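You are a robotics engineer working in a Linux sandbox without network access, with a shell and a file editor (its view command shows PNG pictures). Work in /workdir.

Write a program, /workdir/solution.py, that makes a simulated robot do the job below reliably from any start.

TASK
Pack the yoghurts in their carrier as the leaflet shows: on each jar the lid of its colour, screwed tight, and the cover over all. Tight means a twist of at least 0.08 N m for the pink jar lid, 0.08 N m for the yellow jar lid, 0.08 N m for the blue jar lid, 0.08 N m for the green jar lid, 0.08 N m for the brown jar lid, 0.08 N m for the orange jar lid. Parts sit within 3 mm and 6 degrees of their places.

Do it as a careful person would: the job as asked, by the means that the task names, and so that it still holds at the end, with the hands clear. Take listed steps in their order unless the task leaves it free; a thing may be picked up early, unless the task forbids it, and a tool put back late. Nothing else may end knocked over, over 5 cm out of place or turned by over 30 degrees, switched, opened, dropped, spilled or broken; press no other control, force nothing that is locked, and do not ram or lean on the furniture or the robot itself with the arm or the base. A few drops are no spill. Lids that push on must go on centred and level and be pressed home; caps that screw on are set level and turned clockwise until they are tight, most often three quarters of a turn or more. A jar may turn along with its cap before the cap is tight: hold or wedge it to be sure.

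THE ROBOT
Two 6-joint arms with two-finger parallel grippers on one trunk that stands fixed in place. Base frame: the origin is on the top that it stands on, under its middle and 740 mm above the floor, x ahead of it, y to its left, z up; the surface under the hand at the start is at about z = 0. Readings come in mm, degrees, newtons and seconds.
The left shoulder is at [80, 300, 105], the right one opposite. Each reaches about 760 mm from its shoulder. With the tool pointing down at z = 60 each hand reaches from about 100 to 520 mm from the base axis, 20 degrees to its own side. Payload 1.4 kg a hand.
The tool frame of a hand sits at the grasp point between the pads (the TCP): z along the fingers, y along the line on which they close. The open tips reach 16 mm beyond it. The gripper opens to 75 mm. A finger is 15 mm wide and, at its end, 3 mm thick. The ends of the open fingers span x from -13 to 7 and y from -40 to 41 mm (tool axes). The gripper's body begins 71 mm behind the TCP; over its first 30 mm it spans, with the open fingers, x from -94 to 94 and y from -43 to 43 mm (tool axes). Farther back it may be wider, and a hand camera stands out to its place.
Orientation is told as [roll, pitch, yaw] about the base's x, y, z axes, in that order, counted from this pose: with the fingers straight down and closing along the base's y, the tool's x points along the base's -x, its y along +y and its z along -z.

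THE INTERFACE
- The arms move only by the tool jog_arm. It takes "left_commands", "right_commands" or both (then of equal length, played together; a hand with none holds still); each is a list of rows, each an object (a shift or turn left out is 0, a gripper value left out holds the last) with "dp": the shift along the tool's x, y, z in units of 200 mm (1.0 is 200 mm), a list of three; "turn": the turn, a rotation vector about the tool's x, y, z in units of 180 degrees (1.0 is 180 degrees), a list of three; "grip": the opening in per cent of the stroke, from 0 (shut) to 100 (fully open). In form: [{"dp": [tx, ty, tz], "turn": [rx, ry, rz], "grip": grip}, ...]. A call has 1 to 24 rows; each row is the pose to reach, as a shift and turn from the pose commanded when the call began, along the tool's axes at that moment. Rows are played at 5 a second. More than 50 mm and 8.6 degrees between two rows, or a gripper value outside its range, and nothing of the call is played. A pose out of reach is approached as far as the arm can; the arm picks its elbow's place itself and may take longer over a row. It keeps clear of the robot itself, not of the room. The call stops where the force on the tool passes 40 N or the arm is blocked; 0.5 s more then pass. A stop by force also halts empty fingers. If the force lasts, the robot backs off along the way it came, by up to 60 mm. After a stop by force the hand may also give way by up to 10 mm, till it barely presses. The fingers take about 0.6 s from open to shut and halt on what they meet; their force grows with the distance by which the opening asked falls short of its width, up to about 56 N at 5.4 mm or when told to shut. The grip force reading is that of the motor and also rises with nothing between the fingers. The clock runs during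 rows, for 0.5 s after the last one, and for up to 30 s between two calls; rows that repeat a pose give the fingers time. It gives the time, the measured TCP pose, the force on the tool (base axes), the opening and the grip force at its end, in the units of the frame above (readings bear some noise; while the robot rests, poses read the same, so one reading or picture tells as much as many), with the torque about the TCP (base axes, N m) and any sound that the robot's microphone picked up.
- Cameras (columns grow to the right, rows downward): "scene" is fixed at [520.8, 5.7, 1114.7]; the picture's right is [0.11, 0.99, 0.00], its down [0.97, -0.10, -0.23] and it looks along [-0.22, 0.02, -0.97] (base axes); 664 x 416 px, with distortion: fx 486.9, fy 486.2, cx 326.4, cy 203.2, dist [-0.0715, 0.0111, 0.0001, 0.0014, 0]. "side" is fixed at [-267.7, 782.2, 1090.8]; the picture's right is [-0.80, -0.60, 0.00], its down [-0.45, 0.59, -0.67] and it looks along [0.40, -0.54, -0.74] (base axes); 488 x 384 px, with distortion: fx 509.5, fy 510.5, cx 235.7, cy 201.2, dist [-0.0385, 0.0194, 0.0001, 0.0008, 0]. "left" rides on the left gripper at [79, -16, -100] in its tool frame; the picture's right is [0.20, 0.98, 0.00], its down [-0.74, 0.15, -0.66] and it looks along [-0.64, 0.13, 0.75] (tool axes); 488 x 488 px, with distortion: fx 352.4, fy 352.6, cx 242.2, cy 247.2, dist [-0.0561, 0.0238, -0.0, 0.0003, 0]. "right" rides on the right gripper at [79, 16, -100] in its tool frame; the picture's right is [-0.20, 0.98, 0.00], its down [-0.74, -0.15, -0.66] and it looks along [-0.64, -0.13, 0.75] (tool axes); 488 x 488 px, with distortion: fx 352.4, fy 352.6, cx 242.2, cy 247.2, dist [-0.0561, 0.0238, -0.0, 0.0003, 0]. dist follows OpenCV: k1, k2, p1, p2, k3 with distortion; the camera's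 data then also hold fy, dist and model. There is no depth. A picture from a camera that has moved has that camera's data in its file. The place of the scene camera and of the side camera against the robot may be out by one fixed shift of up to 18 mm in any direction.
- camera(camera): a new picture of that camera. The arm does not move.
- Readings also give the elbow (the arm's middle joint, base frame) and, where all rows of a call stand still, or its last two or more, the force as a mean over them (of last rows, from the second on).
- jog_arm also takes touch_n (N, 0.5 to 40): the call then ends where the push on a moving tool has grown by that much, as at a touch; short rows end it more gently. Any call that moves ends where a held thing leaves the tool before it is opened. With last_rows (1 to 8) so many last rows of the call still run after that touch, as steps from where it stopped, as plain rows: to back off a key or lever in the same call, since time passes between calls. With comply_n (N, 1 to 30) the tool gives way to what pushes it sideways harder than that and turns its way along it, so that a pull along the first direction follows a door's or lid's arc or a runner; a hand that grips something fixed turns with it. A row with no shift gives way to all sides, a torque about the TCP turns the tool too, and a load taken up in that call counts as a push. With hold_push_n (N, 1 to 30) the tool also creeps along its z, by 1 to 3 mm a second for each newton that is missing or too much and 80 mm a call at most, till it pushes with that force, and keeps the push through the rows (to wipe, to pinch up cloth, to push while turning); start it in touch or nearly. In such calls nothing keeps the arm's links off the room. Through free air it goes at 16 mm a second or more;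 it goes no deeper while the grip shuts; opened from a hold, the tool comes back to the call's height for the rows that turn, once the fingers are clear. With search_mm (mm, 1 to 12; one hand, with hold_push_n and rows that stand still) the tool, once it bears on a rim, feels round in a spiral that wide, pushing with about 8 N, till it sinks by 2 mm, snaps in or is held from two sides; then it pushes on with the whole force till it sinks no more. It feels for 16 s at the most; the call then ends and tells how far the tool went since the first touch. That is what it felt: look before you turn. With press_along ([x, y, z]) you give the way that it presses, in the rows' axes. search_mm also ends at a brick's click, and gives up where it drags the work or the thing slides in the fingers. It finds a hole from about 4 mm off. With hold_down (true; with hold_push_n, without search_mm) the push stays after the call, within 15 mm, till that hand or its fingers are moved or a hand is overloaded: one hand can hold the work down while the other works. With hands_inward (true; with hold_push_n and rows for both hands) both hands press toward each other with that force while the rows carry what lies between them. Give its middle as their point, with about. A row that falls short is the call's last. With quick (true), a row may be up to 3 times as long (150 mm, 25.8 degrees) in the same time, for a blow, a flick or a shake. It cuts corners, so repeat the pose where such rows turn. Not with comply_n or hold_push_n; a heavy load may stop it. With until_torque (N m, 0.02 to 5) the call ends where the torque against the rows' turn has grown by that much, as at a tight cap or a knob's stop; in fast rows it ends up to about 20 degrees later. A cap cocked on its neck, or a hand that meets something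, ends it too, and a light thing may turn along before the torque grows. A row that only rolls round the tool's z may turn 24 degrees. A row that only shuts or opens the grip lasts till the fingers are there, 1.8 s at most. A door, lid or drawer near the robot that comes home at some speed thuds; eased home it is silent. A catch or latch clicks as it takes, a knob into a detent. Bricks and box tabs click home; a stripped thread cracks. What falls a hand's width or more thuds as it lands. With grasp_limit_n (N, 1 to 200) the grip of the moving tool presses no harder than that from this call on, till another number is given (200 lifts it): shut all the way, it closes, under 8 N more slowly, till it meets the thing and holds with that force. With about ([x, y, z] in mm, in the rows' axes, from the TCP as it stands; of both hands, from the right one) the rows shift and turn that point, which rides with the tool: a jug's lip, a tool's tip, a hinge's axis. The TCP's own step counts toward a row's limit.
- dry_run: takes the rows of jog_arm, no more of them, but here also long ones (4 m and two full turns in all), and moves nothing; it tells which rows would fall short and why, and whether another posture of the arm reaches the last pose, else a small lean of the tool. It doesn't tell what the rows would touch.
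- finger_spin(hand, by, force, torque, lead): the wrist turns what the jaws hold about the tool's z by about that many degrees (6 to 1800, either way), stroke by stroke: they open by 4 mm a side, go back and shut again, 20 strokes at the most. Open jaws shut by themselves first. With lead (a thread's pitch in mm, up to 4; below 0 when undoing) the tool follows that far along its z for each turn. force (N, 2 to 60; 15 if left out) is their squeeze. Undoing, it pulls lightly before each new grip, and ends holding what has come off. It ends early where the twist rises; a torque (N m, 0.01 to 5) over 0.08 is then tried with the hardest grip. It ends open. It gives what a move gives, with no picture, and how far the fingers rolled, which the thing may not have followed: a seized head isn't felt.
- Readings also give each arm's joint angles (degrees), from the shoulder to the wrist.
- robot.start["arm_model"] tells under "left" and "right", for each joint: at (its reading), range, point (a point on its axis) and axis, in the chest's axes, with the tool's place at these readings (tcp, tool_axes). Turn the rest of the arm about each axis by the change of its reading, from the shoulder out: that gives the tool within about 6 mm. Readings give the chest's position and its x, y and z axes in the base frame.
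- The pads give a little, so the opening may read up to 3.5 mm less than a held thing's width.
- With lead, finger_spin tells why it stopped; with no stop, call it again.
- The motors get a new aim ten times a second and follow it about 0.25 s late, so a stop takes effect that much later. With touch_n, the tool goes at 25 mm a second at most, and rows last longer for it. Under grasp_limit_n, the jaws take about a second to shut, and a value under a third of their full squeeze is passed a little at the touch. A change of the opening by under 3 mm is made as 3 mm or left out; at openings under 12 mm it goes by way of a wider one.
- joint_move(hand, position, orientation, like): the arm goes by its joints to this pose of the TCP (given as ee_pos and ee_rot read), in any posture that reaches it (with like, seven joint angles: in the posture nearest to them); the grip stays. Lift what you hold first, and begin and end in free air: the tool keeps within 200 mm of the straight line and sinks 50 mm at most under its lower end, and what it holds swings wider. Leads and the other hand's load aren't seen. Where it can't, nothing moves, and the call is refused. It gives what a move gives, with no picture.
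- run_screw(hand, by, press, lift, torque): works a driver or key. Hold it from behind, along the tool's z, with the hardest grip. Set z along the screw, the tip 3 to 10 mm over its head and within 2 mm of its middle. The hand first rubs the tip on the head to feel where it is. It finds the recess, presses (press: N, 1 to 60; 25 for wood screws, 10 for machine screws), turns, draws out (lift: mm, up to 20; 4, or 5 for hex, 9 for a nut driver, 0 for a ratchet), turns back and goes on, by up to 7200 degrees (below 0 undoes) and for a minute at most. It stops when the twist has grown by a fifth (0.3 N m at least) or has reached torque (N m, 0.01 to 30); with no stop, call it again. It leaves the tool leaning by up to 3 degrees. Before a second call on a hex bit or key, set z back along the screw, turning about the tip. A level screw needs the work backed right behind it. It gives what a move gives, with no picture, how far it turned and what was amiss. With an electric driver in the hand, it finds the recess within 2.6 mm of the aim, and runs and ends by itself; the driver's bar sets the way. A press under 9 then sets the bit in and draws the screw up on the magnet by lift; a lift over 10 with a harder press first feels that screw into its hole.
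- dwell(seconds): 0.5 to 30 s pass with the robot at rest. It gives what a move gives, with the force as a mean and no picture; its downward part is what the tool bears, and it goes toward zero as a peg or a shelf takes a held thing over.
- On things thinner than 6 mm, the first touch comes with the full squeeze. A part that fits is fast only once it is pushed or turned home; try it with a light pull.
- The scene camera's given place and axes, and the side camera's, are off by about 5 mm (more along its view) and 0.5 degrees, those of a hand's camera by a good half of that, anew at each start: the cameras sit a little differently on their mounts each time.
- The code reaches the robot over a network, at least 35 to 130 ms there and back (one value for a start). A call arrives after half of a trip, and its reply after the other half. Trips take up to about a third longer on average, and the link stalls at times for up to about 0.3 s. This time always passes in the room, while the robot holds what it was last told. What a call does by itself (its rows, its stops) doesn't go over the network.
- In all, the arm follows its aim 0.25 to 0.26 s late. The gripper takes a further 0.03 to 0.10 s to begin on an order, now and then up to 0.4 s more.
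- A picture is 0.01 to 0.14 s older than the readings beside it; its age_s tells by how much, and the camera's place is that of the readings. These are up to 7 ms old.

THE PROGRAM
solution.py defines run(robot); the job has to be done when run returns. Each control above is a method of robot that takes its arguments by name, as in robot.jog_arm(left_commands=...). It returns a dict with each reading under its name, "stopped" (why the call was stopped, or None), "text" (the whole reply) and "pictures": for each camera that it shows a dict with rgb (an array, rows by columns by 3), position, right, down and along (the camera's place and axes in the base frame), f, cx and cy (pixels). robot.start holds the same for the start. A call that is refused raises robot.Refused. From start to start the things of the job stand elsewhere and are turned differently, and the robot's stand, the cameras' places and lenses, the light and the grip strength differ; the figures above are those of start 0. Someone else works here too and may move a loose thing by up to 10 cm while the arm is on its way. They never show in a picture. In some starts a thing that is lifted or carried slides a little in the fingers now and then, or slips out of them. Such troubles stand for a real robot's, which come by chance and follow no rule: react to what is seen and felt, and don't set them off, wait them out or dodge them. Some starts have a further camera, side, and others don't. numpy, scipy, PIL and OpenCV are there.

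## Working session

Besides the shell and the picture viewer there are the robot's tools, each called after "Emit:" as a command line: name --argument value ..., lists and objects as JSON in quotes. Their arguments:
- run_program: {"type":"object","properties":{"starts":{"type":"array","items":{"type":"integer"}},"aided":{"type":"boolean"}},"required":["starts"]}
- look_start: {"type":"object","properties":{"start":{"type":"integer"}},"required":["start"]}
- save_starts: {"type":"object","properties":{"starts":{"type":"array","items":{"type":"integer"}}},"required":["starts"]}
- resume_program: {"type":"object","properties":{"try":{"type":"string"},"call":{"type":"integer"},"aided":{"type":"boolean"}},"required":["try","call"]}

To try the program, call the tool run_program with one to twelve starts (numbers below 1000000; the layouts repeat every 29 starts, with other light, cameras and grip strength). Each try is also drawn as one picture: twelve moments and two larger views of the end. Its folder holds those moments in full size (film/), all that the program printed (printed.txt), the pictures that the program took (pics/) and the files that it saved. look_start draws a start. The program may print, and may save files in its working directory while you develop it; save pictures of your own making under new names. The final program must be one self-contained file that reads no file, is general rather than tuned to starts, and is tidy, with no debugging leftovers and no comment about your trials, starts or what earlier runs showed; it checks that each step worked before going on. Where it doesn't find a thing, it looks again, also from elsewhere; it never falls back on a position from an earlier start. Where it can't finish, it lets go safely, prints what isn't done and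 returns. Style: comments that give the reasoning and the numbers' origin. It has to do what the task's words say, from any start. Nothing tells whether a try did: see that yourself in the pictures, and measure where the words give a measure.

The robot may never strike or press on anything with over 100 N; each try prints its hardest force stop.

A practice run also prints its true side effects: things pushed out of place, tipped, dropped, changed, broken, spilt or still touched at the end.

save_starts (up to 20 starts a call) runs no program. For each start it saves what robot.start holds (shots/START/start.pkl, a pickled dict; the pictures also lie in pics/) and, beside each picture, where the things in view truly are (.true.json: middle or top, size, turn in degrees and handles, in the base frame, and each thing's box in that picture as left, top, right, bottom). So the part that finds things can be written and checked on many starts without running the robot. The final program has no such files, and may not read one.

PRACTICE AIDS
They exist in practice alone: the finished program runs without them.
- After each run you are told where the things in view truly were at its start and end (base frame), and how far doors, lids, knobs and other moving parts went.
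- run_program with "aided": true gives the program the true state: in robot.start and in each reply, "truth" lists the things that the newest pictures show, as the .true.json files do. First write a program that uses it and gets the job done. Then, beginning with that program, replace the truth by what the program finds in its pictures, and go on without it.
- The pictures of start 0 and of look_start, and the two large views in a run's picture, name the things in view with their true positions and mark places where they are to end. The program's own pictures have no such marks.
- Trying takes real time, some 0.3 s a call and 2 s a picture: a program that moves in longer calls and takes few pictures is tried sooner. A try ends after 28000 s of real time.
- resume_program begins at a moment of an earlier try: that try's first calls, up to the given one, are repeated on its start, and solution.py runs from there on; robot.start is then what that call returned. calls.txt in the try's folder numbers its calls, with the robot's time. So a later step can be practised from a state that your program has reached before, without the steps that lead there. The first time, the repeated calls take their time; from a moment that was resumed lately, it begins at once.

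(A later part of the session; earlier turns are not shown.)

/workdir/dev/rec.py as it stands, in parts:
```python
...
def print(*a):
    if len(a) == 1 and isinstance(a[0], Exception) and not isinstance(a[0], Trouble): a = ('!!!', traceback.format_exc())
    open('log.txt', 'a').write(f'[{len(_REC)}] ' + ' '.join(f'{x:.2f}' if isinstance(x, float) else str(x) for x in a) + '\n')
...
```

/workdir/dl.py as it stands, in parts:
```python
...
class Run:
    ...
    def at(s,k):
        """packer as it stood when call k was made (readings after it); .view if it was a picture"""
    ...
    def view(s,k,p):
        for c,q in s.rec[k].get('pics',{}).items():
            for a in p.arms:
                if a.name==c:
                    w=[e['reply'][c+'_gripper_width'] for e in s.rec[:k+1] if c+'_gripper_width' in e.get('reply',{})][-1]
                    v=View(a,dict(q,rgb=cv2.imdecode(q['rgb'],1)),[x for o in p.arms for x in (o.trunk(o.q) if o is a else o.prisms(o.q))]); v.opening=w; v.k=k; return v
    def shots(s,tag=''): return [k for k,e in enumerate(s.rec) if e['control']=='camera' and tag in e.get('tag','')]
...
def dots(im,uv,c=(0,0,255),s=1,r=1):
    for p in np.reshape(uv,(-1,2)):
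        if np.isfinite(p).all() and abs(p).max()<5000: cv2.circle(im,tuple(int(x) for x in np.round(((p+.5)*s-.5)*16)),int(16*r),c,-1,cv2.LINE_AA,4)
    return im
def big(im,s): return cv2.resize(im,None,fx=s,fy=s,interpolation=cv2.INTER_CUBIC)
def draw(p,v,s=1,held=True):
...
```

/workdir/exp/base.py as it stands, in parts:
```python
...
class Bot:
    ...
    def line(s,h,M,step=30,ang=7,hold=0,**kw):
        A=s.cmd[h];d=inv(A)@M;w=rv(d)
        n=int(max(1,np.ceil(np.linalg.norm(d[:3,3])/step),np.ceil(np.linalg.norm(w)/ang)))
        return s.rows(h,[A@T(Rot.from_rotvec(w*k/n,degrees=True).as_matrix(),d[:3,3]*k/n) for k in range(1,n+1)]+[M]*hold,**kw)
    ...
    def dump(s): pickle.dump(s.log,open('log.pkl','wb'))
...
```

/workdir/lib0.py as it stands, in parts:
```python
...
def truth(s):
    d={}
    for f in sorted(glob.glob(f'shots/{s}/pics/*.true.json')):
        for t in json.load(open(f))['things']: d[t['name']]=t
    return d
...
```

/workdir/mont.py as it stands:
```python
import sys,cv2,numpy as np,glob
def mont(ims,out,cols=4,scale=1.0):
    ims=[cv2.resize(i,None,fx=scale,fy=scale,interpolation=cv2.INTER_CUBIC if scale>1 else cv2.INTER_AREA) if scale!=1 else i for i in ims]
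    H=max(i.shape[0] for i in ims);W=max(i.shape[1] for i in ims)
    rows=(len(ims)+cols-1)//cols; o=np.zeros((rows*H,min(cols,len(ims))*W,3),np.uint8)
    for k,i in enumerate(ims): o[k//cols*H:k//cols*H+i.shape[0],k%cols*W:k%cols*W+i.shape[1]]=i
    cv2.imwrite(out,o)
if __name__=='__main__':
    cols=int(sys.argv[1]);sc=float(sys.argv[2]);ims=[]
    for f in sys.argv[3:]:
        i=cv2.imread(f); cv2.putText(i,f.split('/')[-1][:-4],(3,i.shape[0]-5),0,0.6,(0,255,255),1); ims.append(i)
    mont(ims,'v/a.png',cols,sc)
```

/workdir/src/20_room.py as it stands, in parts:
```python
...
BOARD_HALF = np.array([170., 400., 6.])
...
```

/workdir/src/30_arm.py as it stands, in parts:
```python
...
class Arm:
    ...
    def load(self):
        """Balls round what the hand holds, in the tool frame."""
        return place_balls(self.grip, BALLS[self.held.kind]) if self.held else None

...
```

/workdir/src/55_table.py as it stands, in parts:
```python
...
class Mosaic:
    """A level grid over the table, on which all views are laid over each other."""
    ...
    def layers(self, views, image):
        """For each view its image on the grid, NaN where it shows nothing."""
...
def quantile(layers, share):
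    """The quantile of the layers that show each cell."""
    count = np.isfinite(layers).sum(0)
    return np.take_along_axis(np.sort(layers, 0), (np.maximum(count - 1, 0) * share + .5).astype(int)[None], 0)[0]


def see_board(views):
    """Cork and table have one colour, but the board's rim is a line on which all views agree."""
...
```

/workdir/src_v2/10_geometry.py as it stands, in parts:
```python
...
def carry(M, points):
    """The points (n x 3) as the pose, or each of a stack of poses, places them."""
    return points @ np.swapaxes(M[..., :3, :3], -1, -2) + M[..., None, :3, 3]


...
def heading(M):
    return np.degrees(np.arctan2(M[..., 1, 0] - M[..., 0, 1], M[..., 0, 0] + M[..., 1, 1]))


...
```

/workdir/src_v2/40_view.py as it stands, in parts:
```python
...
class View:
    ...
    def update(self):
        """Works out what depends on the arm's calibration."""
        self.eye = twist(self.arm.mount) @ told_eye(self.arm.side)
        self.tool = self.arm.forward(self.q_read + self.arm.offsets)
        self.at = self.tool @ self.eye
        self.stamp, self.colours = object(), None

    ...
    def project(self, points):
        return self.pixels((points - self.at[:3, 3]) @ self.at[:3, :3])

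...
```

```bash
cd /workdir && cat src/55_table.py src/60_plan.py
```

```text
# ---------------------------------------------------------------- seeing the board, the leaflets, the wall and the cover

class Mosaic:
    """A level grid over the table, on which all views are laid over each other."""

    def __init__(self, z, cell):
        self.corner, self.cell = np.array([60., -600.]), cell
        x, y = np.meshgrid(np.arange(60, 720, cell), np.arange(-600, 600, cell), indexing='ij')
        self.points = np.stack([x, y, np.full_like(x, z)], -1)

    def layers(self, views, image):
        """For each view its image on the grid, NaN where it shows nothing."""
        layers = []
        for view in views:
            pixels = view.project(self.points)
            shows = (sample(view.free, pixels) > .9) & (norm(self.points - view.at[:3, 3]) < 560)
            layers.append(np.where(shows, sample(image(view), pixels), np.nan))
        return np.array(layers, np.float32)

    def read(self, values, points):
        return sample(values, (points[..., 1::-1] - self.corner[::-1]) / self.cell)


def quantile(layers, share):
    """The quantile of the layers that show each cell."""
    count = np.isfinite(layers).sum(0)
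    return np.take_along_axis(np.sort(layers, 0), (np.maximum(count - 1, 0) * share + .5).astype(int)[None], 0)[0]


def see_board(views):
    """Cork and table have one colour, but the board's rim is a line on which all views agree."""
    mosaic = Mosaic(2 * BOARD_HALF[2], 2.5)
    layers = mosaic.layers(views, lambda view: view.lightness)
    wood = (quantile(mosaic.layers(views, lambda view: view.blueness), .5) < -.2).astype(np.uint8)
    wood = cv2.erode(wood, np.ones((5, 5)))     # the leaflets' feet are such lines too, but white on one side
    slopes = [wood * np.nan_to_num(np.minimum(abs(quantile(np.gradient(layers, axis=k), .5)), .15)) for k in (1, 2)]
    offsets, fits = np.arange(-130, 131.), []
    for yaw in np.arange(-10, 10.1, .5):
        frame, score, middle = shift(370, 0, BOARD_HALF[2]) @ turn(2, yaw), 0, np.zeros(3)
        for k in 0, 1:
            points = np.zeros((2, len(offsets), 100, 3))
            points[..., k] = (offsets + [[-BOARD_HALF[k]], [BOARD_HALF[k]]])[..., None]
            points[..., 1 - k] = np.linspace(-.9, .9, 100) * BOARD_HALF[1 - k]
            lines = np.sqrt(mosaic.read(slopes[k], carry(frame, points)).mean(2)).sum(0)        # both rims must show
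            score, middle[k] = score + lines.max(), offsets[lines.argmax()]
        fits.append((score, frame @ shift(*middle)))
    return max(fits, key=lambda fit: fit[0])[1]


def see_fixtures(views, board):
    """The feet of the two leaflets and of the wall: lines beyond the board at which the wood ends. Between the table
    and the wall there is a gap of some 15 mm. The lines are square to each other, so all three tell the wall's way."""
    mosaic = Mosaic(0, 2.5)
    blueness = np.clip(quantile(mosaic.layers(views, lambda view: view.blueness), .3), -.35, -.1)

    def foot(start, outward, half, most_yaw):
        gone, yaw = combinations(np.arange(0, 170, 2), np.arange(-most_yaw, most_yaw + .1))
        frames = pose(rot(2, yaw), start + gone[:, None] * outward)
        line = np.outer(np.linspace(-half, half, 60), np.cross(UP, outward))
        steps = sum(np.sign(d) * mosaic.read(blueness, carry(frames, line + d * outward)) for d in (-15, -4, 4, 15))
        return frames[np.argmax(np.nan_to_num(steps).mean(1))]

    x, y = board[:2, 3]
    ahead, right = np.array([1., 0, 0]), np.array([0., -1, 0])
    leaflets = [foot(np.array([x + BOARD_HALF[0], y + side, 0]), ahead, 190, 6) for side in (-220, 220)]
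    wall = foot(np.array([x, y - BOARD_HALF[1], 0]), right, 200, 3)
    return leaflets, pose(rot(2, np.median([heading(line) for line in (*leaflets, wall)])), wall[:3, 3] + 14 * right)


def box_silhouette(box, at, view, spacing):
    """Points on the edges of a box that bound it in the view, their directions, and the way to its middle."""
    camera, parts = carry(inv(at @ box.at), view.at[None, :3, 3])[0], []
    for axis, first, second in itertools.product(range(3), (-1, 1), (-1, 1)):
        i, j = (axis + 1) % 3, (axis + 2) % 3
        if (first * camera[i] > box.half[i]) != (second * camera[j] > box.half[j]):
            points = np.zeros((max(int(2 * box.half[axis] / spacing), 2), 3))
            points[:, axis] = np.linspace(3 - box.half[axis], box.half[axis] - 3, len(points))
            points[:, i], points[:, j] = first * box.half[i], second * box.half[j]
            parts.append((carry(box.at, points), np.tile(np.eye(3)[axis], (len(points), 1)), -unit(points)))
    return map(np.concatenate, zip(*parts))


def bar_edges(at, view, weight):
    creamy = view.cached('creamy', lambda: view.lightness - 2 * view.blueness)
    return Edges(*box_silhouette(COVER_BAR, at, view, 4), creamy, .06, weight)


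def cover_outline(at, view):
    """The cover is a clear blue box with a white bar on top."""
    return [Edges(*box_silhouette(COVER_BODY, at, view, 7), view.blueness, .03), bar_edges(at, view, .7)]


def hovering_outline(carrier):
    """In front of the carrier, the step from wood to white could pass for the cover's edge. So there only what is
    bluer than white counts. The cover's rounded edges make it look a millimetre smaller all round."""
    def outline(at, view):
        points, along, inward = box_silhouette(Prism(COVER_BODY.at, COVER_BODY.half - (1, 1, .2)), at, view, 7)
        over = hidden(view, view.on_level(view.project(carry(at, points)), 0), [Prism(carrier, CARRIER_HALF + 7)])
        bluer = view.cached('bluer', lambda: np.clip(view.blueness, -.05, .15))
        return [Edges(points[over], along[over], inward[over], bluer, .02, .5),
                Edges(points[~over], along[~over], inward[~over], view.blueness, .03), bar_edges(at, view, 1.3)]
    return outline


def level_prior(degrees):
    return lambda poses: np.degrees(poses[:, :2, 2]) / degrees


def fit_cover(guess, views, reaches=(10, 7, 4, 2.5, 1.5), prisms=()):
    """The share of the cover's outline that is there, and its pose."""
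    at, support = snap(guess, views, cover_outline, reaches, level_prior(1.5), prisms)
    on_steps, seen = support.sum(0)
    return on_steps / (seen + 15), at


def see_cover(views, room, carrier):
    """At the level of its top the cover is bluish in every view, and what lies round it is not."""
    mosaic = Mosaic(78, 5.)
    blue = (np.clip(quantile(mosaic.layers(views, lambda view: view.blueness), .25), -.3, 0) + .15) / .15
    blue[Prism(carrier, CARRIER_HALF + (0, 0, 60)).distance(mosaic.points) < 0] = -.5
    below = mosaic.points.reshape(-1, 3) * (1, 1, 0)
    blue[Prism(room.board, BOARD_HALF + (40, 30, 20)).distance(below).reshape(blue.shape) > 0] = 0      # floor, wall
    blue = np.nan_to_num(blue)
    grid = np.stack(np.meshgrid(*[np.arange(-34, 35) * mosaic.cell] * 2, indexing='ij'), -1)
    guesses = []
    for yaw in range(-180, 0, 4):
        outside = (abs(grid @ rot(2, yaw)[:2, :2]) - COVER_HALF[:2]).max(-1)
        match = cv2.filter2D(blue, -1, np.select([outside < -25, outside < 0, outside < 20], [.4, 1, -1.], 0),
                             borderType=cv2.BORDER_CONSTANT)
        guesses.append((match.max(), yaw, below[match.argmax()]))
    fits, tried = [], []
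    for _, yaw, middle in sorted(guesses, key=lambda guess: -guess[0]):
        if len(tried) < 8 and all(abs(wrap(yaw - other, 180)) > 10 for other in tried):
            tried.append(yaw)
            guess = shift(*middle[:2], 2 * BOARD_HALF[2] + COVER_HALF[2]) @ turn(2, yaw)
            shown = [sample(view.free, view.project(carry(guess, TOP_RIM[0]))).mean() * sharpness(view, middle)
                     for view in views]
            fits.append(fit_cover(guess, [views[k] for k in np.argsort(shown)[-5:]], (16, 10, 7, 4, 2.5, 1.5)))
    return max(fits, key=lambda fit: fit[0])


# ---------------------------------------------------------------- choosing grasps and regrasps

STANDOFF = 55.                                  # a hand comes and goes along its fingers, from and to this far back
LID_TIGHT, LID_LOOSE = 32.5, 37.                # the height of a lid's middle over its jar's, as measured
JAR_SEAT = POCKET_FLOOR + JAR_HALF[2]
REGRASP = 2.                                    # what setting a thing down and taking it anew costs
MAKESHIFT = REGRASP + 2.                        # and so with a grasp that is askew or shallow


def by_the_tips(pitch, depth):
    """Tool poses, pitched about the closing line, that have the origin between the pads and the tips' lowest
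    corner so far below it."""
    angle = np.radians(pitch)
    return turn(1, pitch) @ pose(DOWN) @ shift(-1.5, 0, (depth - 5.5 * abs(np.sin(angle))) / np.cos(angle) - 16)


class Grasps:
    """The ways to hold a kind of thing: tool poses in its frame, each of which may be turned by its period."""

    def __init__(self, poses, costs, opening, force):
        self.poses, self.costs, self.opening, self.force = poses, costs, opening, force


def jar_grasps():
    """By two flat sides, at any pitch. High up the fingers clear the carrier; near the middle the weight twists
    least. The camera should see the band from the side."""
    pitch, height = combinations(np.arange(-135, 136, 15), (16, 4))
    poses = shift(z=height) @ turn(1, pitch) @ pose(DOWN)
    sideways = abs(unit(carry(poses, np.array([[79., 0, -100]]))[:, 0] - BAND_Z * UP)[:, 0])
    costs = 1.5 * crowding(sideways, .55) + np.sin(np.radians(pitch)) ** 2 * (.6 + height / 50)
    return Grasps(poses, costs, 68., 45.)


def lid_grasps():
    pitch = np.arange(-60, 41, 10)
    return Grasps(by_the_tips(pitch, 5.5), (pitch / 45) ** 2, 66., 15.)


def cover_grasps():
    """Across the bar or along it, pitched no more than leaves the camera and the fingers over the cover's top."""
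    pitch, yaw = combinations(np.arange(-42, 31, 6), (0, 90))
    return Grasps(COVER_BAR.at @ turn(2, yaw) @ by_the_tips(pitch, 7.5), (pitch / 45) ** 2 + yaw / 200, 75., 30.)


def makeshift_jar_grasps():
    """Askew to its sides, over its corners, anywhere along it or by the tips only: the pads' friction holds it."""
    roll, skew, pitch, height, back = combinations(np.arange(-30, 46, 15), np.arange(-24, 25, 12),
                                                   np.arange(-150, 151, 15), (16, 4, -10, -22), (0, 9))
    poses = shift(z=height) @ turn(2, roll) @ turn(0, skew) @ turn(1, pitch) @ pose(DOWN) @ shift(z=-back)
    play = gaps(place_balls(poses, hand_balls(1, FULL_OPENING)), SHAPES['jar']).min(1)
    costs = (2 * crowding(play, 12) + (skew / 24) ** 2 + .5 * abs(np.sin(np.radians(2 * roll))) +
             (height / 30) ** 2 + back / 12)
    return Grasps(poses[play > 4], costs[play > 4], FULL_OPENING, 30.)


def makeshift_lid_grasps():
    """In finer steps, and askew by less than the 18 degrees of its diagonal, over which it would flip."""
    yaw, skew, pitch = combinations((0, 7.5), np.arange(-12, 13, 6), np.arange(-70, 71, 5))
    poses = turn(2, yaw) @ turn(0, skew) @ by_the_tips(pitch, 5.5)
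    return Grasps(poses, (pitch / 50) ** 2 + (skew / 12) ** 2, 66., 15.)


GRASPS = {'jar': jar_grasps(), 'lid': lid_grasps(), 'cover': cover_grasps()}
MAKESHIFTS = {'jar': makeshift_jar_grasps(), 'lid': makeshift_lid_grasps(), 'cover': GRASPS['cover']}


def opening_for(thing, grip):
    return (GRASPS if thing.askew(grip) < 5 else MAKESHIFTS)[thing.kind].opening


def seat_of(thing):
    """Where a thing belongs, in the carrier's frame."""
    if thing.kind == 'cover':
        return shift(z=LEDGE + COVER_HALF[2])
    return shift(*POCKETS[thing.colour], JAR_SEAT + (LID_TIGHT if thing.kind == 'lid' else 0))


def variants(thing, places, grasps):
    """Tool poses by place, grasp and turn of the thing."""
    turns = turn(2, np.arange(0, 360, PERIODS[thing.kind]))
    return places[:, None, None] @ (turns @ grasps[:, None])


# How high over its seat each kind is lined up: a centimetre over the carrier, the jar's mouth or the lids.
HOVER = {'jar': 41., 'lid': 22., 'cover': 68.}
BACKING_OUT = (0, 0), (0, 25), (0, STANDOFF)


def way_costs(room, arm, thing, tools, stations, opening):
    """How awkward each tool pose is, with the stations (so far up, so far back) on the way to it; inf if it won't do."""
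    flat = tools.reshape(-1, 4, 4)
    costs, alive = np.zeros(len(flat)), np.flatnonzero(flat[:, 2, 2] < -.45)
    for up, back in stations:
        q = arm.solve(shift(z=up) @ flat[alive] @ shift(z=-back))
        gap = room.clearance(arm, q, opening, ignore=[thing], grasping=True)
        costs[alive] = np.maximum(costs[alive], 3 * crowding(gap, 14) + 1.5 * crowding(arm.slack(q), 9))
        alive = alive[gap > 1.5]
    result = np.full(len(flat), np.inf)
    result[alive] = costs[alive]
    return result.reshape(tools.shape[:-2])


def stroke_steps(costs):
    """For each turn of a lid's grasp, by how many further steps it can be turned clockwise."""
    ahead = np.array([np.roll(costs, k, -1) < 2 for k in range(1, 13)])
    return np.cumprod(ahead, 0).sum(0)


def seat_costs(room, arm, thing, seat, grasps):
    """Costs by grasp and turn of packing a thing. A lid must be turned by a sixth at least before it is let go,
    and fingers that slant a lot hold too little of it."""
    tools = variants(thing, seat[None], grasps)[0]
    hover = HOVER[thing.kind]
    costs = way_costs(room, arm, thing, tools, (*BACKING_OUT, (hover / 2, 0), (hover + 4, 0)),
                      62. if thing.kind == 'jar' else GRASPS[thing.kind].opening)
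    if thing.kind == 'lid':
        steps = stroke_steps(way_costs(room, arm, thing, tools, BACKING_OUT, GRASPS['lid'].opening))
        costs += np.where(steps >= 4, 2 * crowding(steps, 10), np.inf)
        costs += 3 * (np.maximum(180 - tilt(tools) - 38, 0) / 12) ** 2
    return costs


def free_places(room, thing):
    """Poses in which the thing could rest on the board or the table, at a number of well spread spots."""
    spots = np.array(combinations(np.arange(165., 520, 12.5), np.arange(-380., 381, 12.5), [0.])).T
    spots = spots[np.all([norm((spots - arm.base)[:, :2]) > 190 for arm in room.arms], 0)]
    spots[:, 2], to_rim = room.floor_under(spots)
    others = room.fixtures() + [prism for other in room.things if other is not thing and other.at is not None
                                for prism in other.prisms()]
    radius = {'jar': 46, 'lid': 26, 'cover': 75}[thing.kind]
    space = np.min([prism.distance(spots + 8 * UP) for prism in others], 0) - radius
    good = (space > 15) & (to_rim > radius) & ((spots[:, 2] > 0) | (thing.kind != 'cover'))
    spots, worth, chosen = spots[good], np.minimum(space[good], 70), []
    while len(chosen) < 22 and worth.max(initial=0) > 0:
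        chosen.append(spots[np.argmax(worth)])
        worth[norm(spots - chosen[-1]) < 55] = 0
    if thing.kind == 'jar':
        rests = np.r_[shift(z=JAR_HALF[2]) @ turn(2, np.arange(0, 90, 18)),
                      shift(z=JAR_HALF[0]) @ turn(2, np.arange(0, 360, 24)) @ turn(1, 90),
                      shift(z=JAR_HALF[2]) @ turn(2, [0, 45]) @ turn(1, 180)]
    else:
        rests = shift(z=[LID_HALF]) if thing.kind == 'lid' else shift(z=COVER_HALF[2]) @ turn(2, np.arange(0, 180, 15))
    places = (pose(p=np.reshape(chosen, (-1, 1, 3))) @ rests).reshape(-1, 4, 4)
    return places[gaps(place_balls(places, BALLS[thing.kind]), others).min(1, initial=AMPLE) > 12]


class Plan:
    """The cheapest way for a thing to its seat, by up to two stops on the table. A jar that lies or leans has to be
    stood up in steps, and what one arm can take only the other may be able to pack.

    Without a seat, the thing only has to get away from a place. After a setback, chance shuffles the costs."""

    def __init__(self, room, thing, seat, setbacks=0, away_from=(0, 0, 1000)):
        self.room, self.thing, self.seat, self.away_from = room, thing, seat, away_from
        self.grasps = GRASPS[thing.kind]
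        self.random, self.doubt = np.random.default_rng(setbacks), min(.6 * setbacks, 3)
        self.places = self.values = self.by_stop = None
        self.direct = np.full((len(room.arms), len(self.grasps.poses)), np.inf)
        if seat is not None:
            self.direct = np.array([seat_costs(room, arm, thing, seat, self.grasps.poses).min(-1) for arm in room.arms])

    def costs(self, arm, places, grasps, opening):
        return way_costs(self.room, arm, self.thing, variants(self.thing, places, grasps), BACKING_OUT, opening)

    def shuffled(self, costs):
        return costs + self.doubt * self.random.random(costs.shape)

    def weigh_stops(self):
        """What remains to be paid after each possible stop, and for each arm and grasp by way of the best one."""
        if self.places is None:
            self.places = free_places(self.room, self.thing)
            costs = np.array([self.costs(arm, self.places, self.grasps.poses, self.grasps.opening).min(-1)
                              for arm in self.room.arms])
            onward = self.direct
            for _ in range(2):
                if self.seat is None:
                    onward = 8 * crowding(norm(self.places[:, :3, 3] - self.away_from), 300)[:, None]
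                    self.values = (costs + onward).min((0, 2))
                else:
                    self.values = (costs + (onward + self.grasps.costs)[:, None]).min((0, 2)) + REGRASP
                self.values += 2 * REGRASP * (tilt(self.places) > 135)      # on its head only for want of a choice
                self.by_stop = (costs + self.values[:, None]).min(1, initial=np.inf)
                onward = np.minimum(self.direct, self.by_stop)

    def stop_costs(self, arm, grip):
        """Costs by stop and turn for a thing in this grip. A stop that leads nowhere still beats none."""
        self.weigh_stops()
        costs = self.costs(arm, self.places, inv(grip)[None], opening_for(self.thing, grip))[:, 0]
        return costs + np.minimum(self.values, 50)[:, None]

    def costs_here(self, grasps):
        """Costs by arm, grasp and turn of taking the thing where it lies. What is like a failed try costs more."""
        arms, tools = self.room.arms, variants(self.thing, self.thing.at[None], grasps.poses)[0]
        costs = np.array([way_costs(self.room, arm, self.thing, tools, BACKING_OUT, grasps.opening) for arm in arms])
        for arm, tool in self.thing.tried:
            unlike = ((tools - tool)[..., :3, :] / [.6, .6, .6, 30]) ** 2
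            costs[arms.index(arm)] += 1.5 * np.exp(-unlike.sum((-1, -2)))
        return costs + grasps.costs[:, None]

    def cheapest(self, costs, grasps):
        """The few cheapest choices: cost, arm and grasp."""
        costs = self.shuffled(costs)
        order = np.unravel_index(np.argsort(costs, None)[:min(np.isfinite(costs).sum(), 15)], costs.shape)
        return [(costs[k, grasp, turned], self.room.arms[k], turn(2, PERIODS[self.thing.kind] * turned) @ grasps.poses[grasp])
                for k, grasp, turned in zip(*order)]

    def pick(self):
        """The arm and its grasp, or None."""
        here = self.costs_here(self.grasps)
        total = here + self.direct[..., None]
        if total.min() > here.min() + REGRASP + .5:
            self.weigh_stops()
            total = here + np.minimum(self.direct, self.by_stop)[..., None]
        choices = self.cheapest(total, self.grasps)
        if total.min() + self.doubt > MAKESHIFT + 1:
            makeshifts = MAKESHIFTS[self.thing.kind]
            choices += [(cost + MAKESHIFT - REGRASP + self.best_stop(arm, inv(grasp))[0], arm, grasp)
                        for cost, arm, grasp in self.cheapest(self.costs_here(makeshifts), makeshifts)]
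        for cost, arm, grasp in sorted(choices, key=lambda choice: choice[0]):
            if np.isfinite(cost) and (norm(self.thing.at[:2, 3] - arm.base[:2]) > 260 or arm.would_go(
                    self.thing.at @ grasp @ shift(z=[-STANDOFF, -25, 3]), opening_for(self.thing, inv(grasp)))):
                return arm, grasp
        return None

    def best_stop(self, arm, grip):
        """The cost and the pose of the best stop for a thing in this grip. If it is so askew, or has swung so far in
        the fingers, that it can't be set down flat anywhere, it is set on an edge, from which it settles."""
        square = self.thing.squared(grip)
        swung = pose(p=square[:3, 3]) @ turn(1, [12, -12, 24, -24]) @ pose(square[:3, :3])
        for flat in grip, square, *swung:
            costs, off = self.shuffled(self.stop_costs(arm, flat)), norm(untwist(inv(flat) @ grip)[3:])
            if np.isfinite(costs).any() and off < 31:
                stop, turned = np.unravel_index(np.argmin(costs), costs.shape)
                at = self.places[stop] @ turn(2, PERIODS[self.thing.kind] * turned) @ inv(flat) @ grip
                edge = SHAPES[self.thing.kind][0].half[0] * np.sin(np.radians(off))
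                return costs.min() + off / 4, shift(z=edge) @ at
        return np.inf, None

    def place(self, arm, may_pack=True):
        """Whether the held thing goes to its seat, and the pose that it is to get, which is None if there is none."""
        cost, at = np.inf, None
        if may_pack and self.seat is not None:
            costs = self.shuffled(seat_costs(self.room, arm, self.thing, self.seat, inv(arm.grip)[None])[0])
            cost, at = costs.min(), self.seat @ turn(2, PERIODS[self.thing.kind] * np.argmin(costs))
        if cost > REGRASP + .5 + self.doubt:
            stop_cost, stop = self.best_stop(arm, arm.grip)
            if stop_cost <= cost:
                return False, stop
        return True, at
```

```bash
cd /workdir && cat > c1.py <<'E'
from dl import *
r=Run('021_start36'); p=r.at(300)
print(p.room.board, heading(p.room.board)); print(p.room.wall[:3,3], [l[:3,3] for l in p.room.leaflets])
print([ (n,t['centre'],t.get('size'),t['yaw']) for n,t in p.truth.items()])
ims=[]
for k in r.shots():
    if 340<k<440 or k<75 and k%3==0:
        q=r.at(k); v=q.view; im=draw(q,v)
        b=p.room.board
        xs=np.linspace(-1,1,80)
        pts=np.r_[[[170*s,400*x,6] for x in xs for s in (-1,1)],[[170*x,400*s,6] for x in xs for s in (-1,1)]]
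        dots(im,v.project(carry(b,pts)),(0,255,0))
        ims.append(im)
print(len(ims))
mont(ims[:20],'m224.png',5)
E
python3 c1.py
```

```text
[[  1.   0.   0. 395.]
 [  0.   1.   0.  45.]
 [  0.   0.   1.   6.]
 [  0.   0.   0.   1.]] 0.0
[ 395. -451.    0.] [array([ 609., -175.,    0.]), array([593., 265.,   0.])]
[('yoghurt carrier', [326.0, 50.0, 30.0], [236.0, 164.0, 36.0], -94.0), ('pink yoghurt jar', [372.0, 123.0, 56.0], [50.0, 50.0, 75.0], 176.0), ('yellow yoghurt jar', [366.0, 48.0, 56.0], [50.0, 50.0, 75.0], 176.0), ('blue yoghurt jar', [145.0, 69.0, 43.0], [50.0, 50.0, 75.0], 102.0), ('green yoghurt jar', [406.0, -298.0, 50.0], [50.0, 50.0, 75.0], -49.0), ('brown yoghurt jar', [184.0, 148.0, 50.0], [50.0, 50.0, 75.0], -167.0), ('orange yoghurt jar', [453.0, -190.0, 50.0], [50.0, 50.0, 75.0], 71.0), ('carrier cover', [413.0, 361.0, 56.0], [232.0, 160.0, 88.0], 150.0), ('pink jar lid', [505.0, -16.0, 20.0], [48.0, 48.0, 16.0], 151.0), ('yellow jar lid', [204.0, -325.0, 20.0], [48.0, 48.0, 16.0], -72.0), ('blue jar lid', [150.0, -51.0, 8.0], [48.0, 48.0, 16.0], 11.0), ('green jar lid', [532.0, -269.0, 15.0], [48.0, 48.0, 16.0], 174.0), ('brown jar lid', [326.0, -262.0, 20.0], [48.0, 48.0, 16.0], -90.0), ('orange jar lid', [257.0, -214.0, 20.0], [48.0, 48.0, 16.0], -30.0), ('jar board', [347.0, 48.0, 6.0], [800.0, 340.0, 12.0], -91.0), ('yoghurt leaflet', [689.0, 248.0, 133.0], [420.0, 193.0, 265.0], -91.0), ('packing board', [362.0, 26.0, -279.0], [800.0, 340.0, 12.0], -90.0), ('carton leaflet', [705.0, -193.0, 133.0], [420.0, 193.0, 265.0], -91.0), ('fountain leaflet', [701.0, -192.0, 523.0], [420.0, 193.0, 265.0], -90.0)]
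38
```

View /workdir/m224.png

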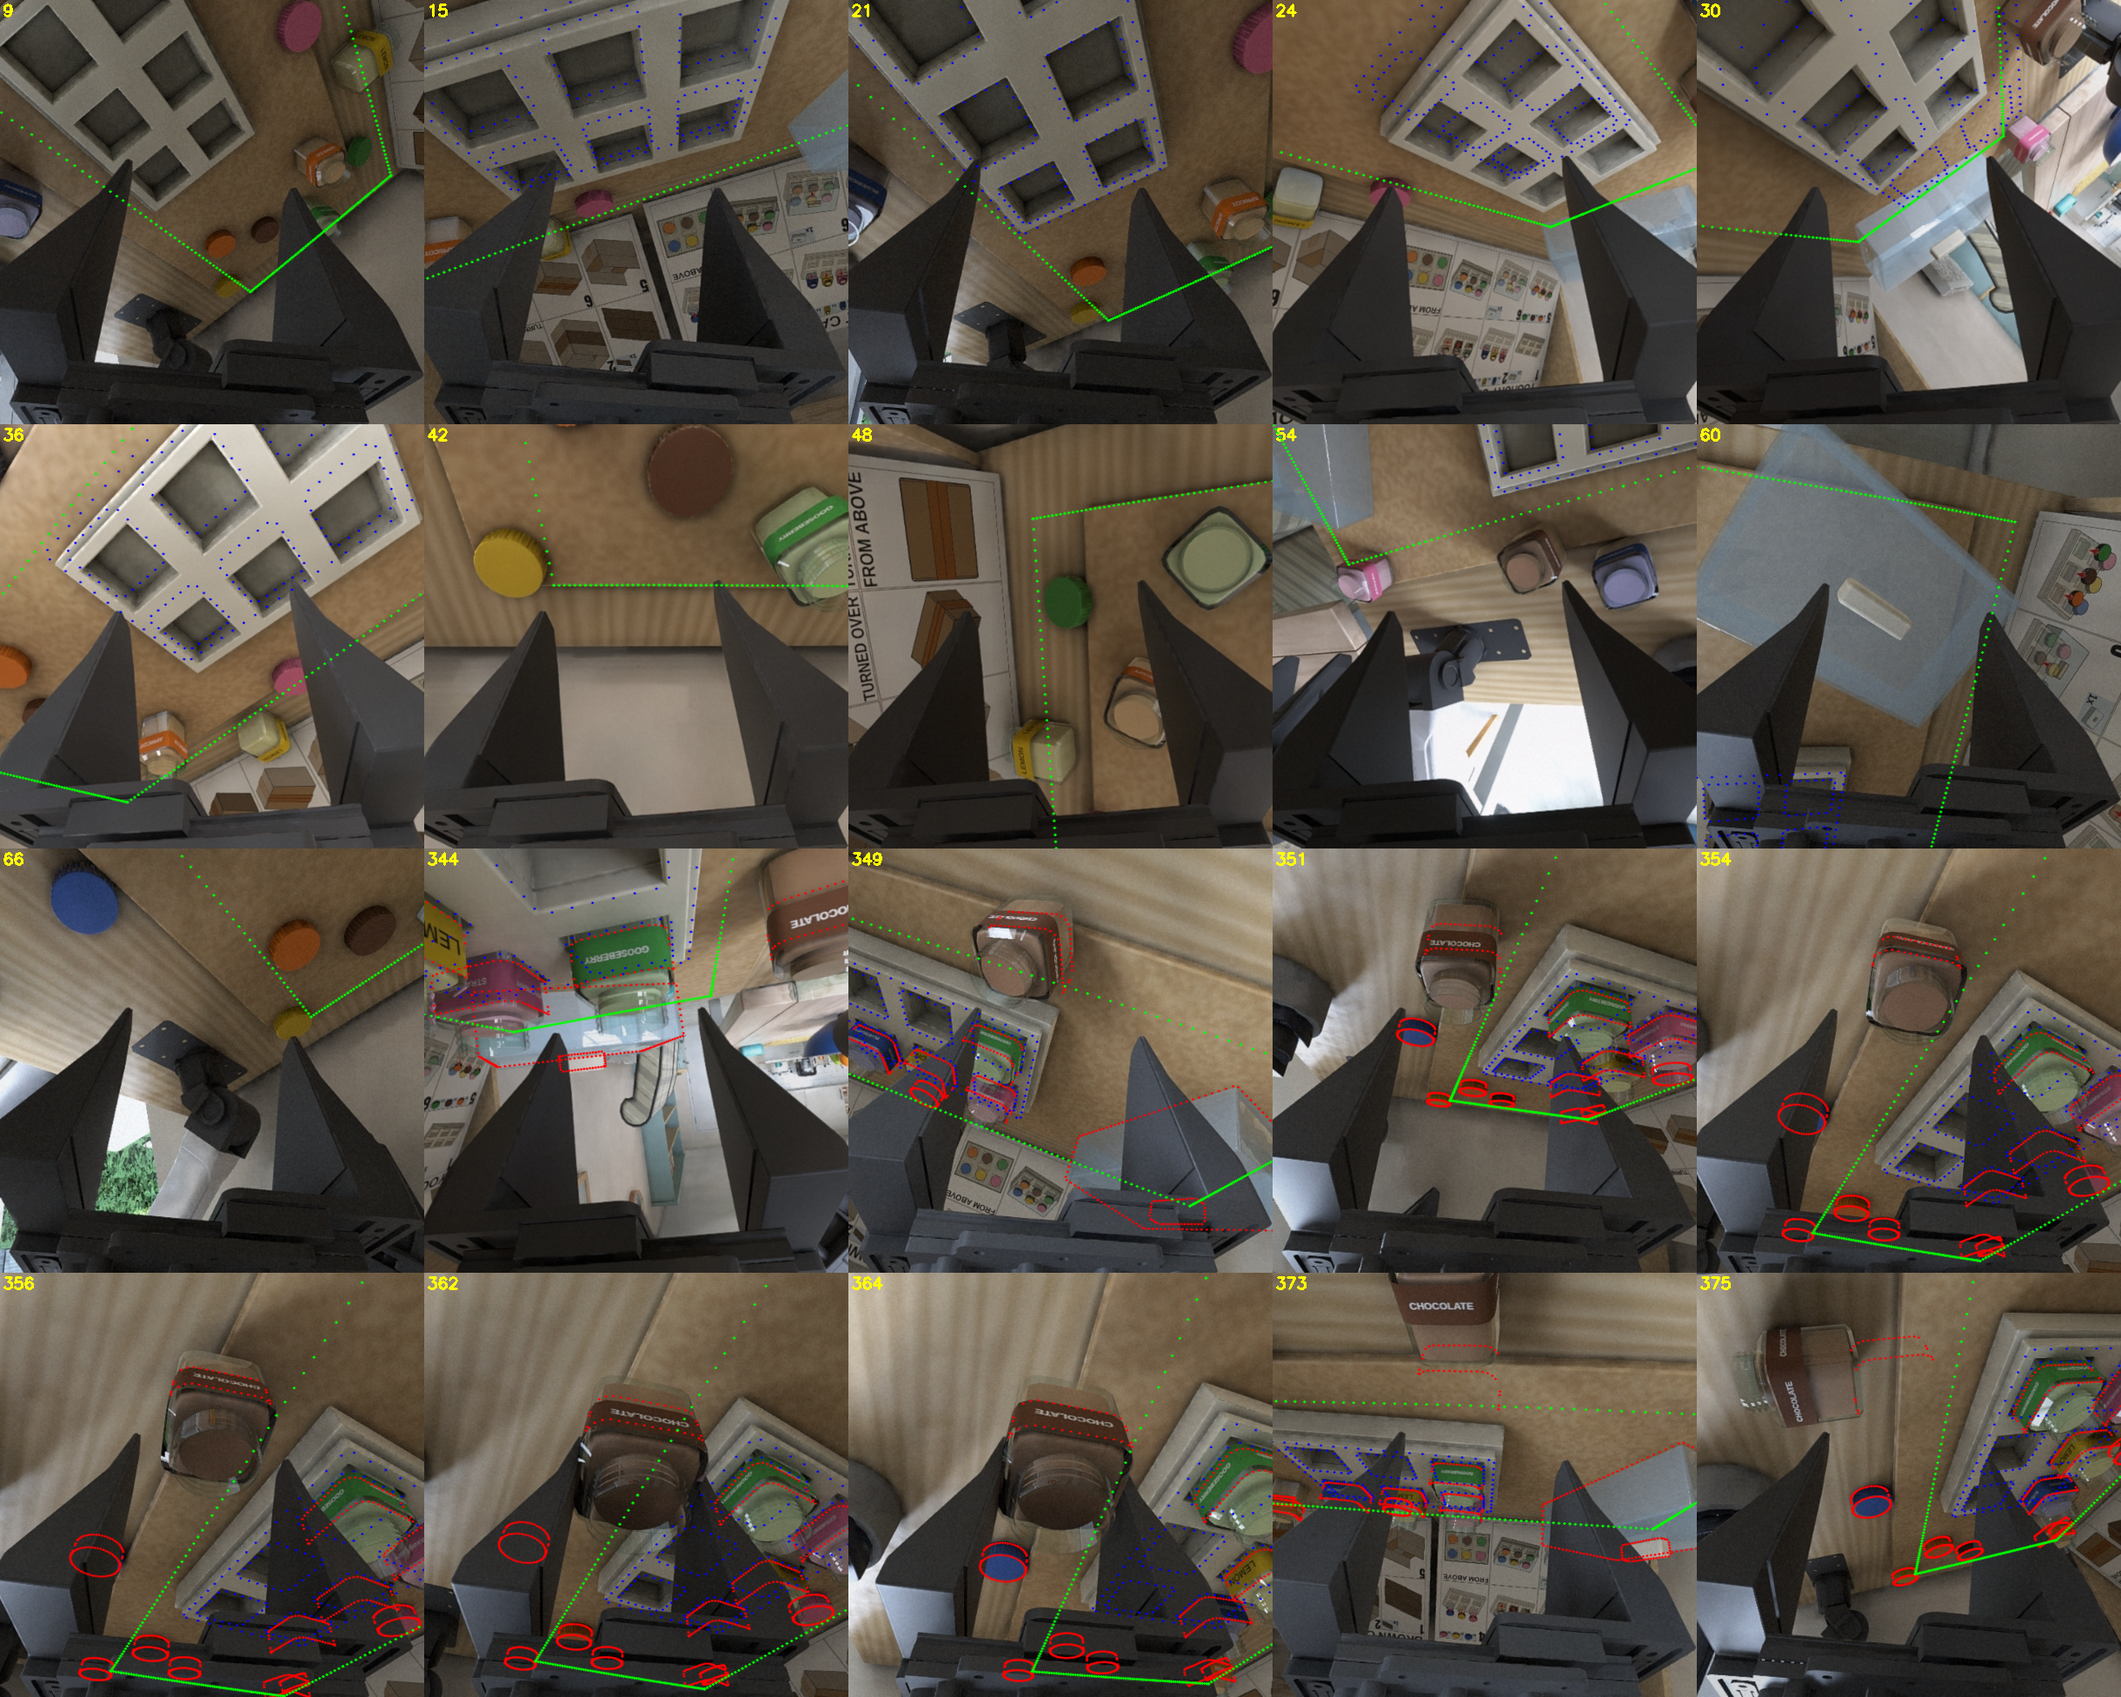

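```bash
cd /workdir && cat > c2.py <<'E'
from dl import *
import multiprocessing as mp
def one(d):
    try: r=Run(d)
    except Exception as e: return None
    ks=[k for k,e in enumerate(r.rec) if e.get('state') and e['state']['room'][0] is not None]
    if not ks: return None
    k0=ks[0]; p=r.at(k0)
    if 'jar board' not in p.truth: return None
    views=[]
    for k in r.shots():
        if k<k0 and k>4:
            q=r.at(k); v=q.view
            a=[a for a in p.arms if a.name==v.arm.name][0]
            v.arm=a; v.update(); views.append(v)
    T=p.truth['jar board']; C=p.truth['yoghurt carrier']
    b=see_board(views)
    mosaic = Mosaic(2 * BOARD_HALF[2], 2.5)
    L=mosaic.layers(views, lambda view: view.lightness); B=mosaic.layers(views, lambda view: view.blueness)
    return d,T,b,L.astype(np.float16),B.astype(np.float16),p.carrier.at,C,[(t.name,t.at) for t in p.room.things]
ds=[d for d in sorted(glob.glob('runs/0[12]*')) if os.path.exists(d+'/rec.pkl') and d>='runs/014']
with mp.Pool(6) as P: out=[o for o in P.map(one,ds) if o]
for d,T,b,L,B,c,C,_ in out: print(d,T['centre'],T['yaw']+90,'err',(b[:3,3]-T['centre']).round(),heading(b),'carrier rel',(np.array(C['centre'])-T['centre']))
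pickle.dump(out,open('boards.pkl','wb'))
E
nproc; free -g | head -2; time python3 c2.py
```

```text
2
               total        used        free      shared  buff/cache   available
Mem:               3           0           3           0           0           3multiprocessing.pool.RemoteTraceback: 
"""
Traceback (most recent call last):
  File "/workdir/c2.py", line 17, in one
    b=see_board(views)
  File "/workdir/src/55_table.py", line 36, in see_board
    wood = (quantile(mosaic.layers(views, lambda view: view.blueness), .5) < -.2).astype(np.uint8)
            ~~~~~~~~^^^^^^^^^^^^^^^^^^^^^^^^^^^^^^^^^^^^^^^^^^^^^^^^^^^^^^
  File "/workdir/src/55_table.py", line 29, in quantile
    return np.take_along_axis(np.sort(layers, 0), (np.maximum(count - 1, 0) * share + .5).astype(int)[None], 0)[0]
           ~~~~~~~~~~~~~~~~~~^^^^^^^^^^^^^^^^^^^^^^^^^^^^^^^^^^^^^^^^^^^^^^^^^^^^^^^^^^^^^^^^^^^^^^^^^^^^^^^^^^
IndexError: index 0 is out of bounds for axis 0 with size 0
"""

The above exception was the direct cause of the following exception:

Traceback (most recent call last):
  File "/workdir/c2.py", line 22, in <module>
    with mp.Pool(6) as P: out=[o for o in P.map(one,ds) if o]
                                          ~~~~~^^^^^^^^
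IndexError: index 0 is out of bounds for axis 0 with size 0

real	1m43.800s
user	3m15.204s
sys	0m6.452s
```

```bash
cd /workdir && sed -i 's/    T=p.truth\[.jar board.\]; C/    if len(views)<10: return None\n    T=p.truth["jar board"]; C/; s/mp.Pool(6)/mp.Pool(2)/' c2.py && time python3 c2.py; df -h /workdir | tail -1
```

```text
runs/015_start1 [372.0, 26.0, 6.0] 0.0 err [-7.  2.  0.] 0.0 carrier rel [-10.   0.  24.]
runs/015_start10 [372.0, 57.0, 6.0] 0.0 err [-2.  2.  0.] -0.5 carrier rel [-10.   0.  24.]
runs/015_start11 [372.0, 26.0, 6.0] 0.0 err [-2. -3.  0.] 0.0 carrier rel [-10.   0.  24.]
runs/015_start13 [372.0, 26.0, 6.0] 0.0 err [-2. -3.  0.] 0.0 carrier rel [-10.   0.  24.]
runs/015_start14 [377.0, 50.0, 6.0] -1.0 err [-4. -0.  0.] -1.5000000000000002 carrier rel [-10.   0.  24.]
runs/015_start2 [372.0, 26.0, 6.0] 0.0 err [-4. -1.  0.] 0.0 carrier rel [-54.  -2.  24.]
runs/015_start4 [362.0, 42.0, 6.0] 0.0 err [-5. -2.  0.] 0.0 carrier rel [-10.   0.  24.]
runs/015_start7 [347.0, 48.0, 6.0] -1.0 err [41. -5.  0.] 2.0 carrier rel [-21.   2.  24.]
runs/015_start8 [372.0, 26.0, 6.0] 0.0 err [-4. -3.  0.] 0.0 carrier rel [-10.   0.  24.]
runs/015_start9 [392.0, 45.0, 6.0] -3.0 err [-3. -1.  0.] -3.0000000000000004 carrier rel [96. 51. 24.]
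runs/016_start11 [372.0, 26.0, 6.0] 0.0 err [-4. -1.  0.] 0.0 carrier rel [-10.   0.  24.]
runs/016_start14 [377.0, 50.0, 6.0] -1.0 err [-1. -1.  0.] -1.5000000000000002 carrier rel [-10.   0.  24.]
runs/016_start15 [374.0, 28.0, 6.0] 0.0 err [-4.  2.  0.] 0.0 carrier rel [-10.   0.  24.]
runs/016_start19 [362.0, 24.0, 6.0] -1.0 err [-4. -2.  0.] -1.5000000000000002 carrier rel [-10.   0.  24.]
runs/016_start2 [372.0, 26.0, 6.0] 0.0 err [-1. -1.  0.] 0.0 carrier rel [-54.  -2.  24.]
runs/016_start25 [374.0, 35.0, 6.0] -1.0 err [3. 1. 0.] -1.5000000000000002 carrier rel [37.  7. 24.]
runs/016_start28 [380.0, 38.0, 6.0] 0.0 err [-5.  0.  0.] 0.0 carrier rel [-10.   0.  24.]
runs/016_start4 [362.0, 42.0, 6.0] 0.0 err [-5.  3.  0.] -0.5 carrier rel [-10.   0.  24.]
runs/019_start11 [372.0, 26.0, 6.0] 0.0 err [-2. -4.  0.] 0.5 carrier rel [-10.   0.  24.]
runs/019_start17 [372.0, 26.0, 6.0] 0.0 err [ 1. -3.  0.] 0.0 carrier rel [96. 76. 23.]
runs/019_start2 [372.0, 26.0, 6.0] 0.0 err [-3.  2.  0.] -0.5 carrier rel [-54.  -2.  24.]
runs/019_start23 [322.0, -24.0, 6.0] 0.0 err [-7. -6.  0.] 0.0 carrier rel [-11.  60.  24.]
runs/019_start27 [381.0, 48.0, 6.0] 0.0 err [-5.  4.  0.] -0.5 carrier rel [ 8. 21. 24.]
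runs/019_start28 [380.0, 38.0, 6.0] 0.0 err [-5.  0.  0.] 0.0 carrier rel [-10.   0.  24.]
runs/019_start3 [378.0, 29.0, 6.0] -2.0 err [-5.  2.  0.] -2.5 carrier rel [-10.   1.  24.]
runs/019_start5 [372.0, 26.0, 6.0] 0.0 err [-3. -2.  0.] 0.5 carrier rel [-37.  33.  24.]
runs/021_start16 [372.0, 26.0, 6.0] 0.0 err [-7.  2.  0.] -0.5 carrier rel [-10.   0.  24.]
runs/021_start29 [372.0, 26.0, 6.0] 0.0 err [-6.  1.  0.] -0.5 carrier rel [-10.   0.  24.]
runs/021_start30 [372.0, 26.0, 6.0] 0.0 err [-5. -1.  0.] 0.0 carrier rel [-10.   0.  24.]
runs/021_start35 [357.0, 38.0, 6.0] 4.0 err [-6. -2.  0.] 4.0 carrier rel [-10.  -1.  24.]
runs/021_start36 [347.0, 48.0, 6.0] -1.0 err [48. -3.  0.] 0.0 carrier rel [-21.   2.  24.]
runs/021_start37 [372.0, 26.0, 6.0] 0.0 err [ 0. -4.  0.] 0.0 carrier rel [-10.   0.  24.]
runs/021_start38 [392.0, 45.0, 6.0] -3.0 err [-17.  -6.   0.] -1.5000000000000002 carrier rel [96. 51. 24.]
runs/021_start39 [372.0, 57.0, 6.0] 0.0 err [-8. -4.  0.] 0.5 carrier rel [-10.   0.  24.]
runs/021_start41 [372.0, 26.0, 6.0] 0.0 err [-4. -1.  0.] 0.0 carrier rel [-10.   0.  24.]
/dev/vda        252G  8.2G   73G  11% /
real	1m51.601s
user	3m16.394s
sys	0m5.089s
```

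```bash
cd /workdir && cat > c3.py <<'E'
from dl import *
out=pickle.load(open('boards.pkl','rb'))
ims=[]
for d,T,b,L,B,c,C,_ in out:
    if d[5:] in ('015_start7','021_start36','021_start38','021_start39'):
        L=L.astype(np.float32); B=B.astype(np.float32)
        m=np.nan_to_num(quantile(L,.5),nan=-3)
        wood = cv2.erode((quantile(B,.5)<-.2).astype(np.uint8),np.ones((5,5)))
        s=wood*np.nan_to_num(np.minimum(abs(quantile(np.gradient(L,axis=1),.5)),.15))
        lo,hi=np.percentile(m[wood>0],[1,99])
        a=np.clip((m-lo)/(hi-lo),0,1)*255; bb=np.clip(s/.08,0,1)*255
        for x in a,bb:
            im=cv2.cvtColor(big(x.astype(np.uint8),2),cv2.COLOR_GRAY2BGR)
            for xx,col in (T['centre'][0],(0,255,0)),(b[0,3],(0,0,255)):
                for s_ in -170,170: cv2.line(im,(0,int((xx+s_-60)/2.5*2)),(30,int((xx+s_-60)/2.5*2)),col,2)
            ims.append(im)
mont(ims,'m225.png',2)
E
python3 c3.py
```

```text
(no output)
```

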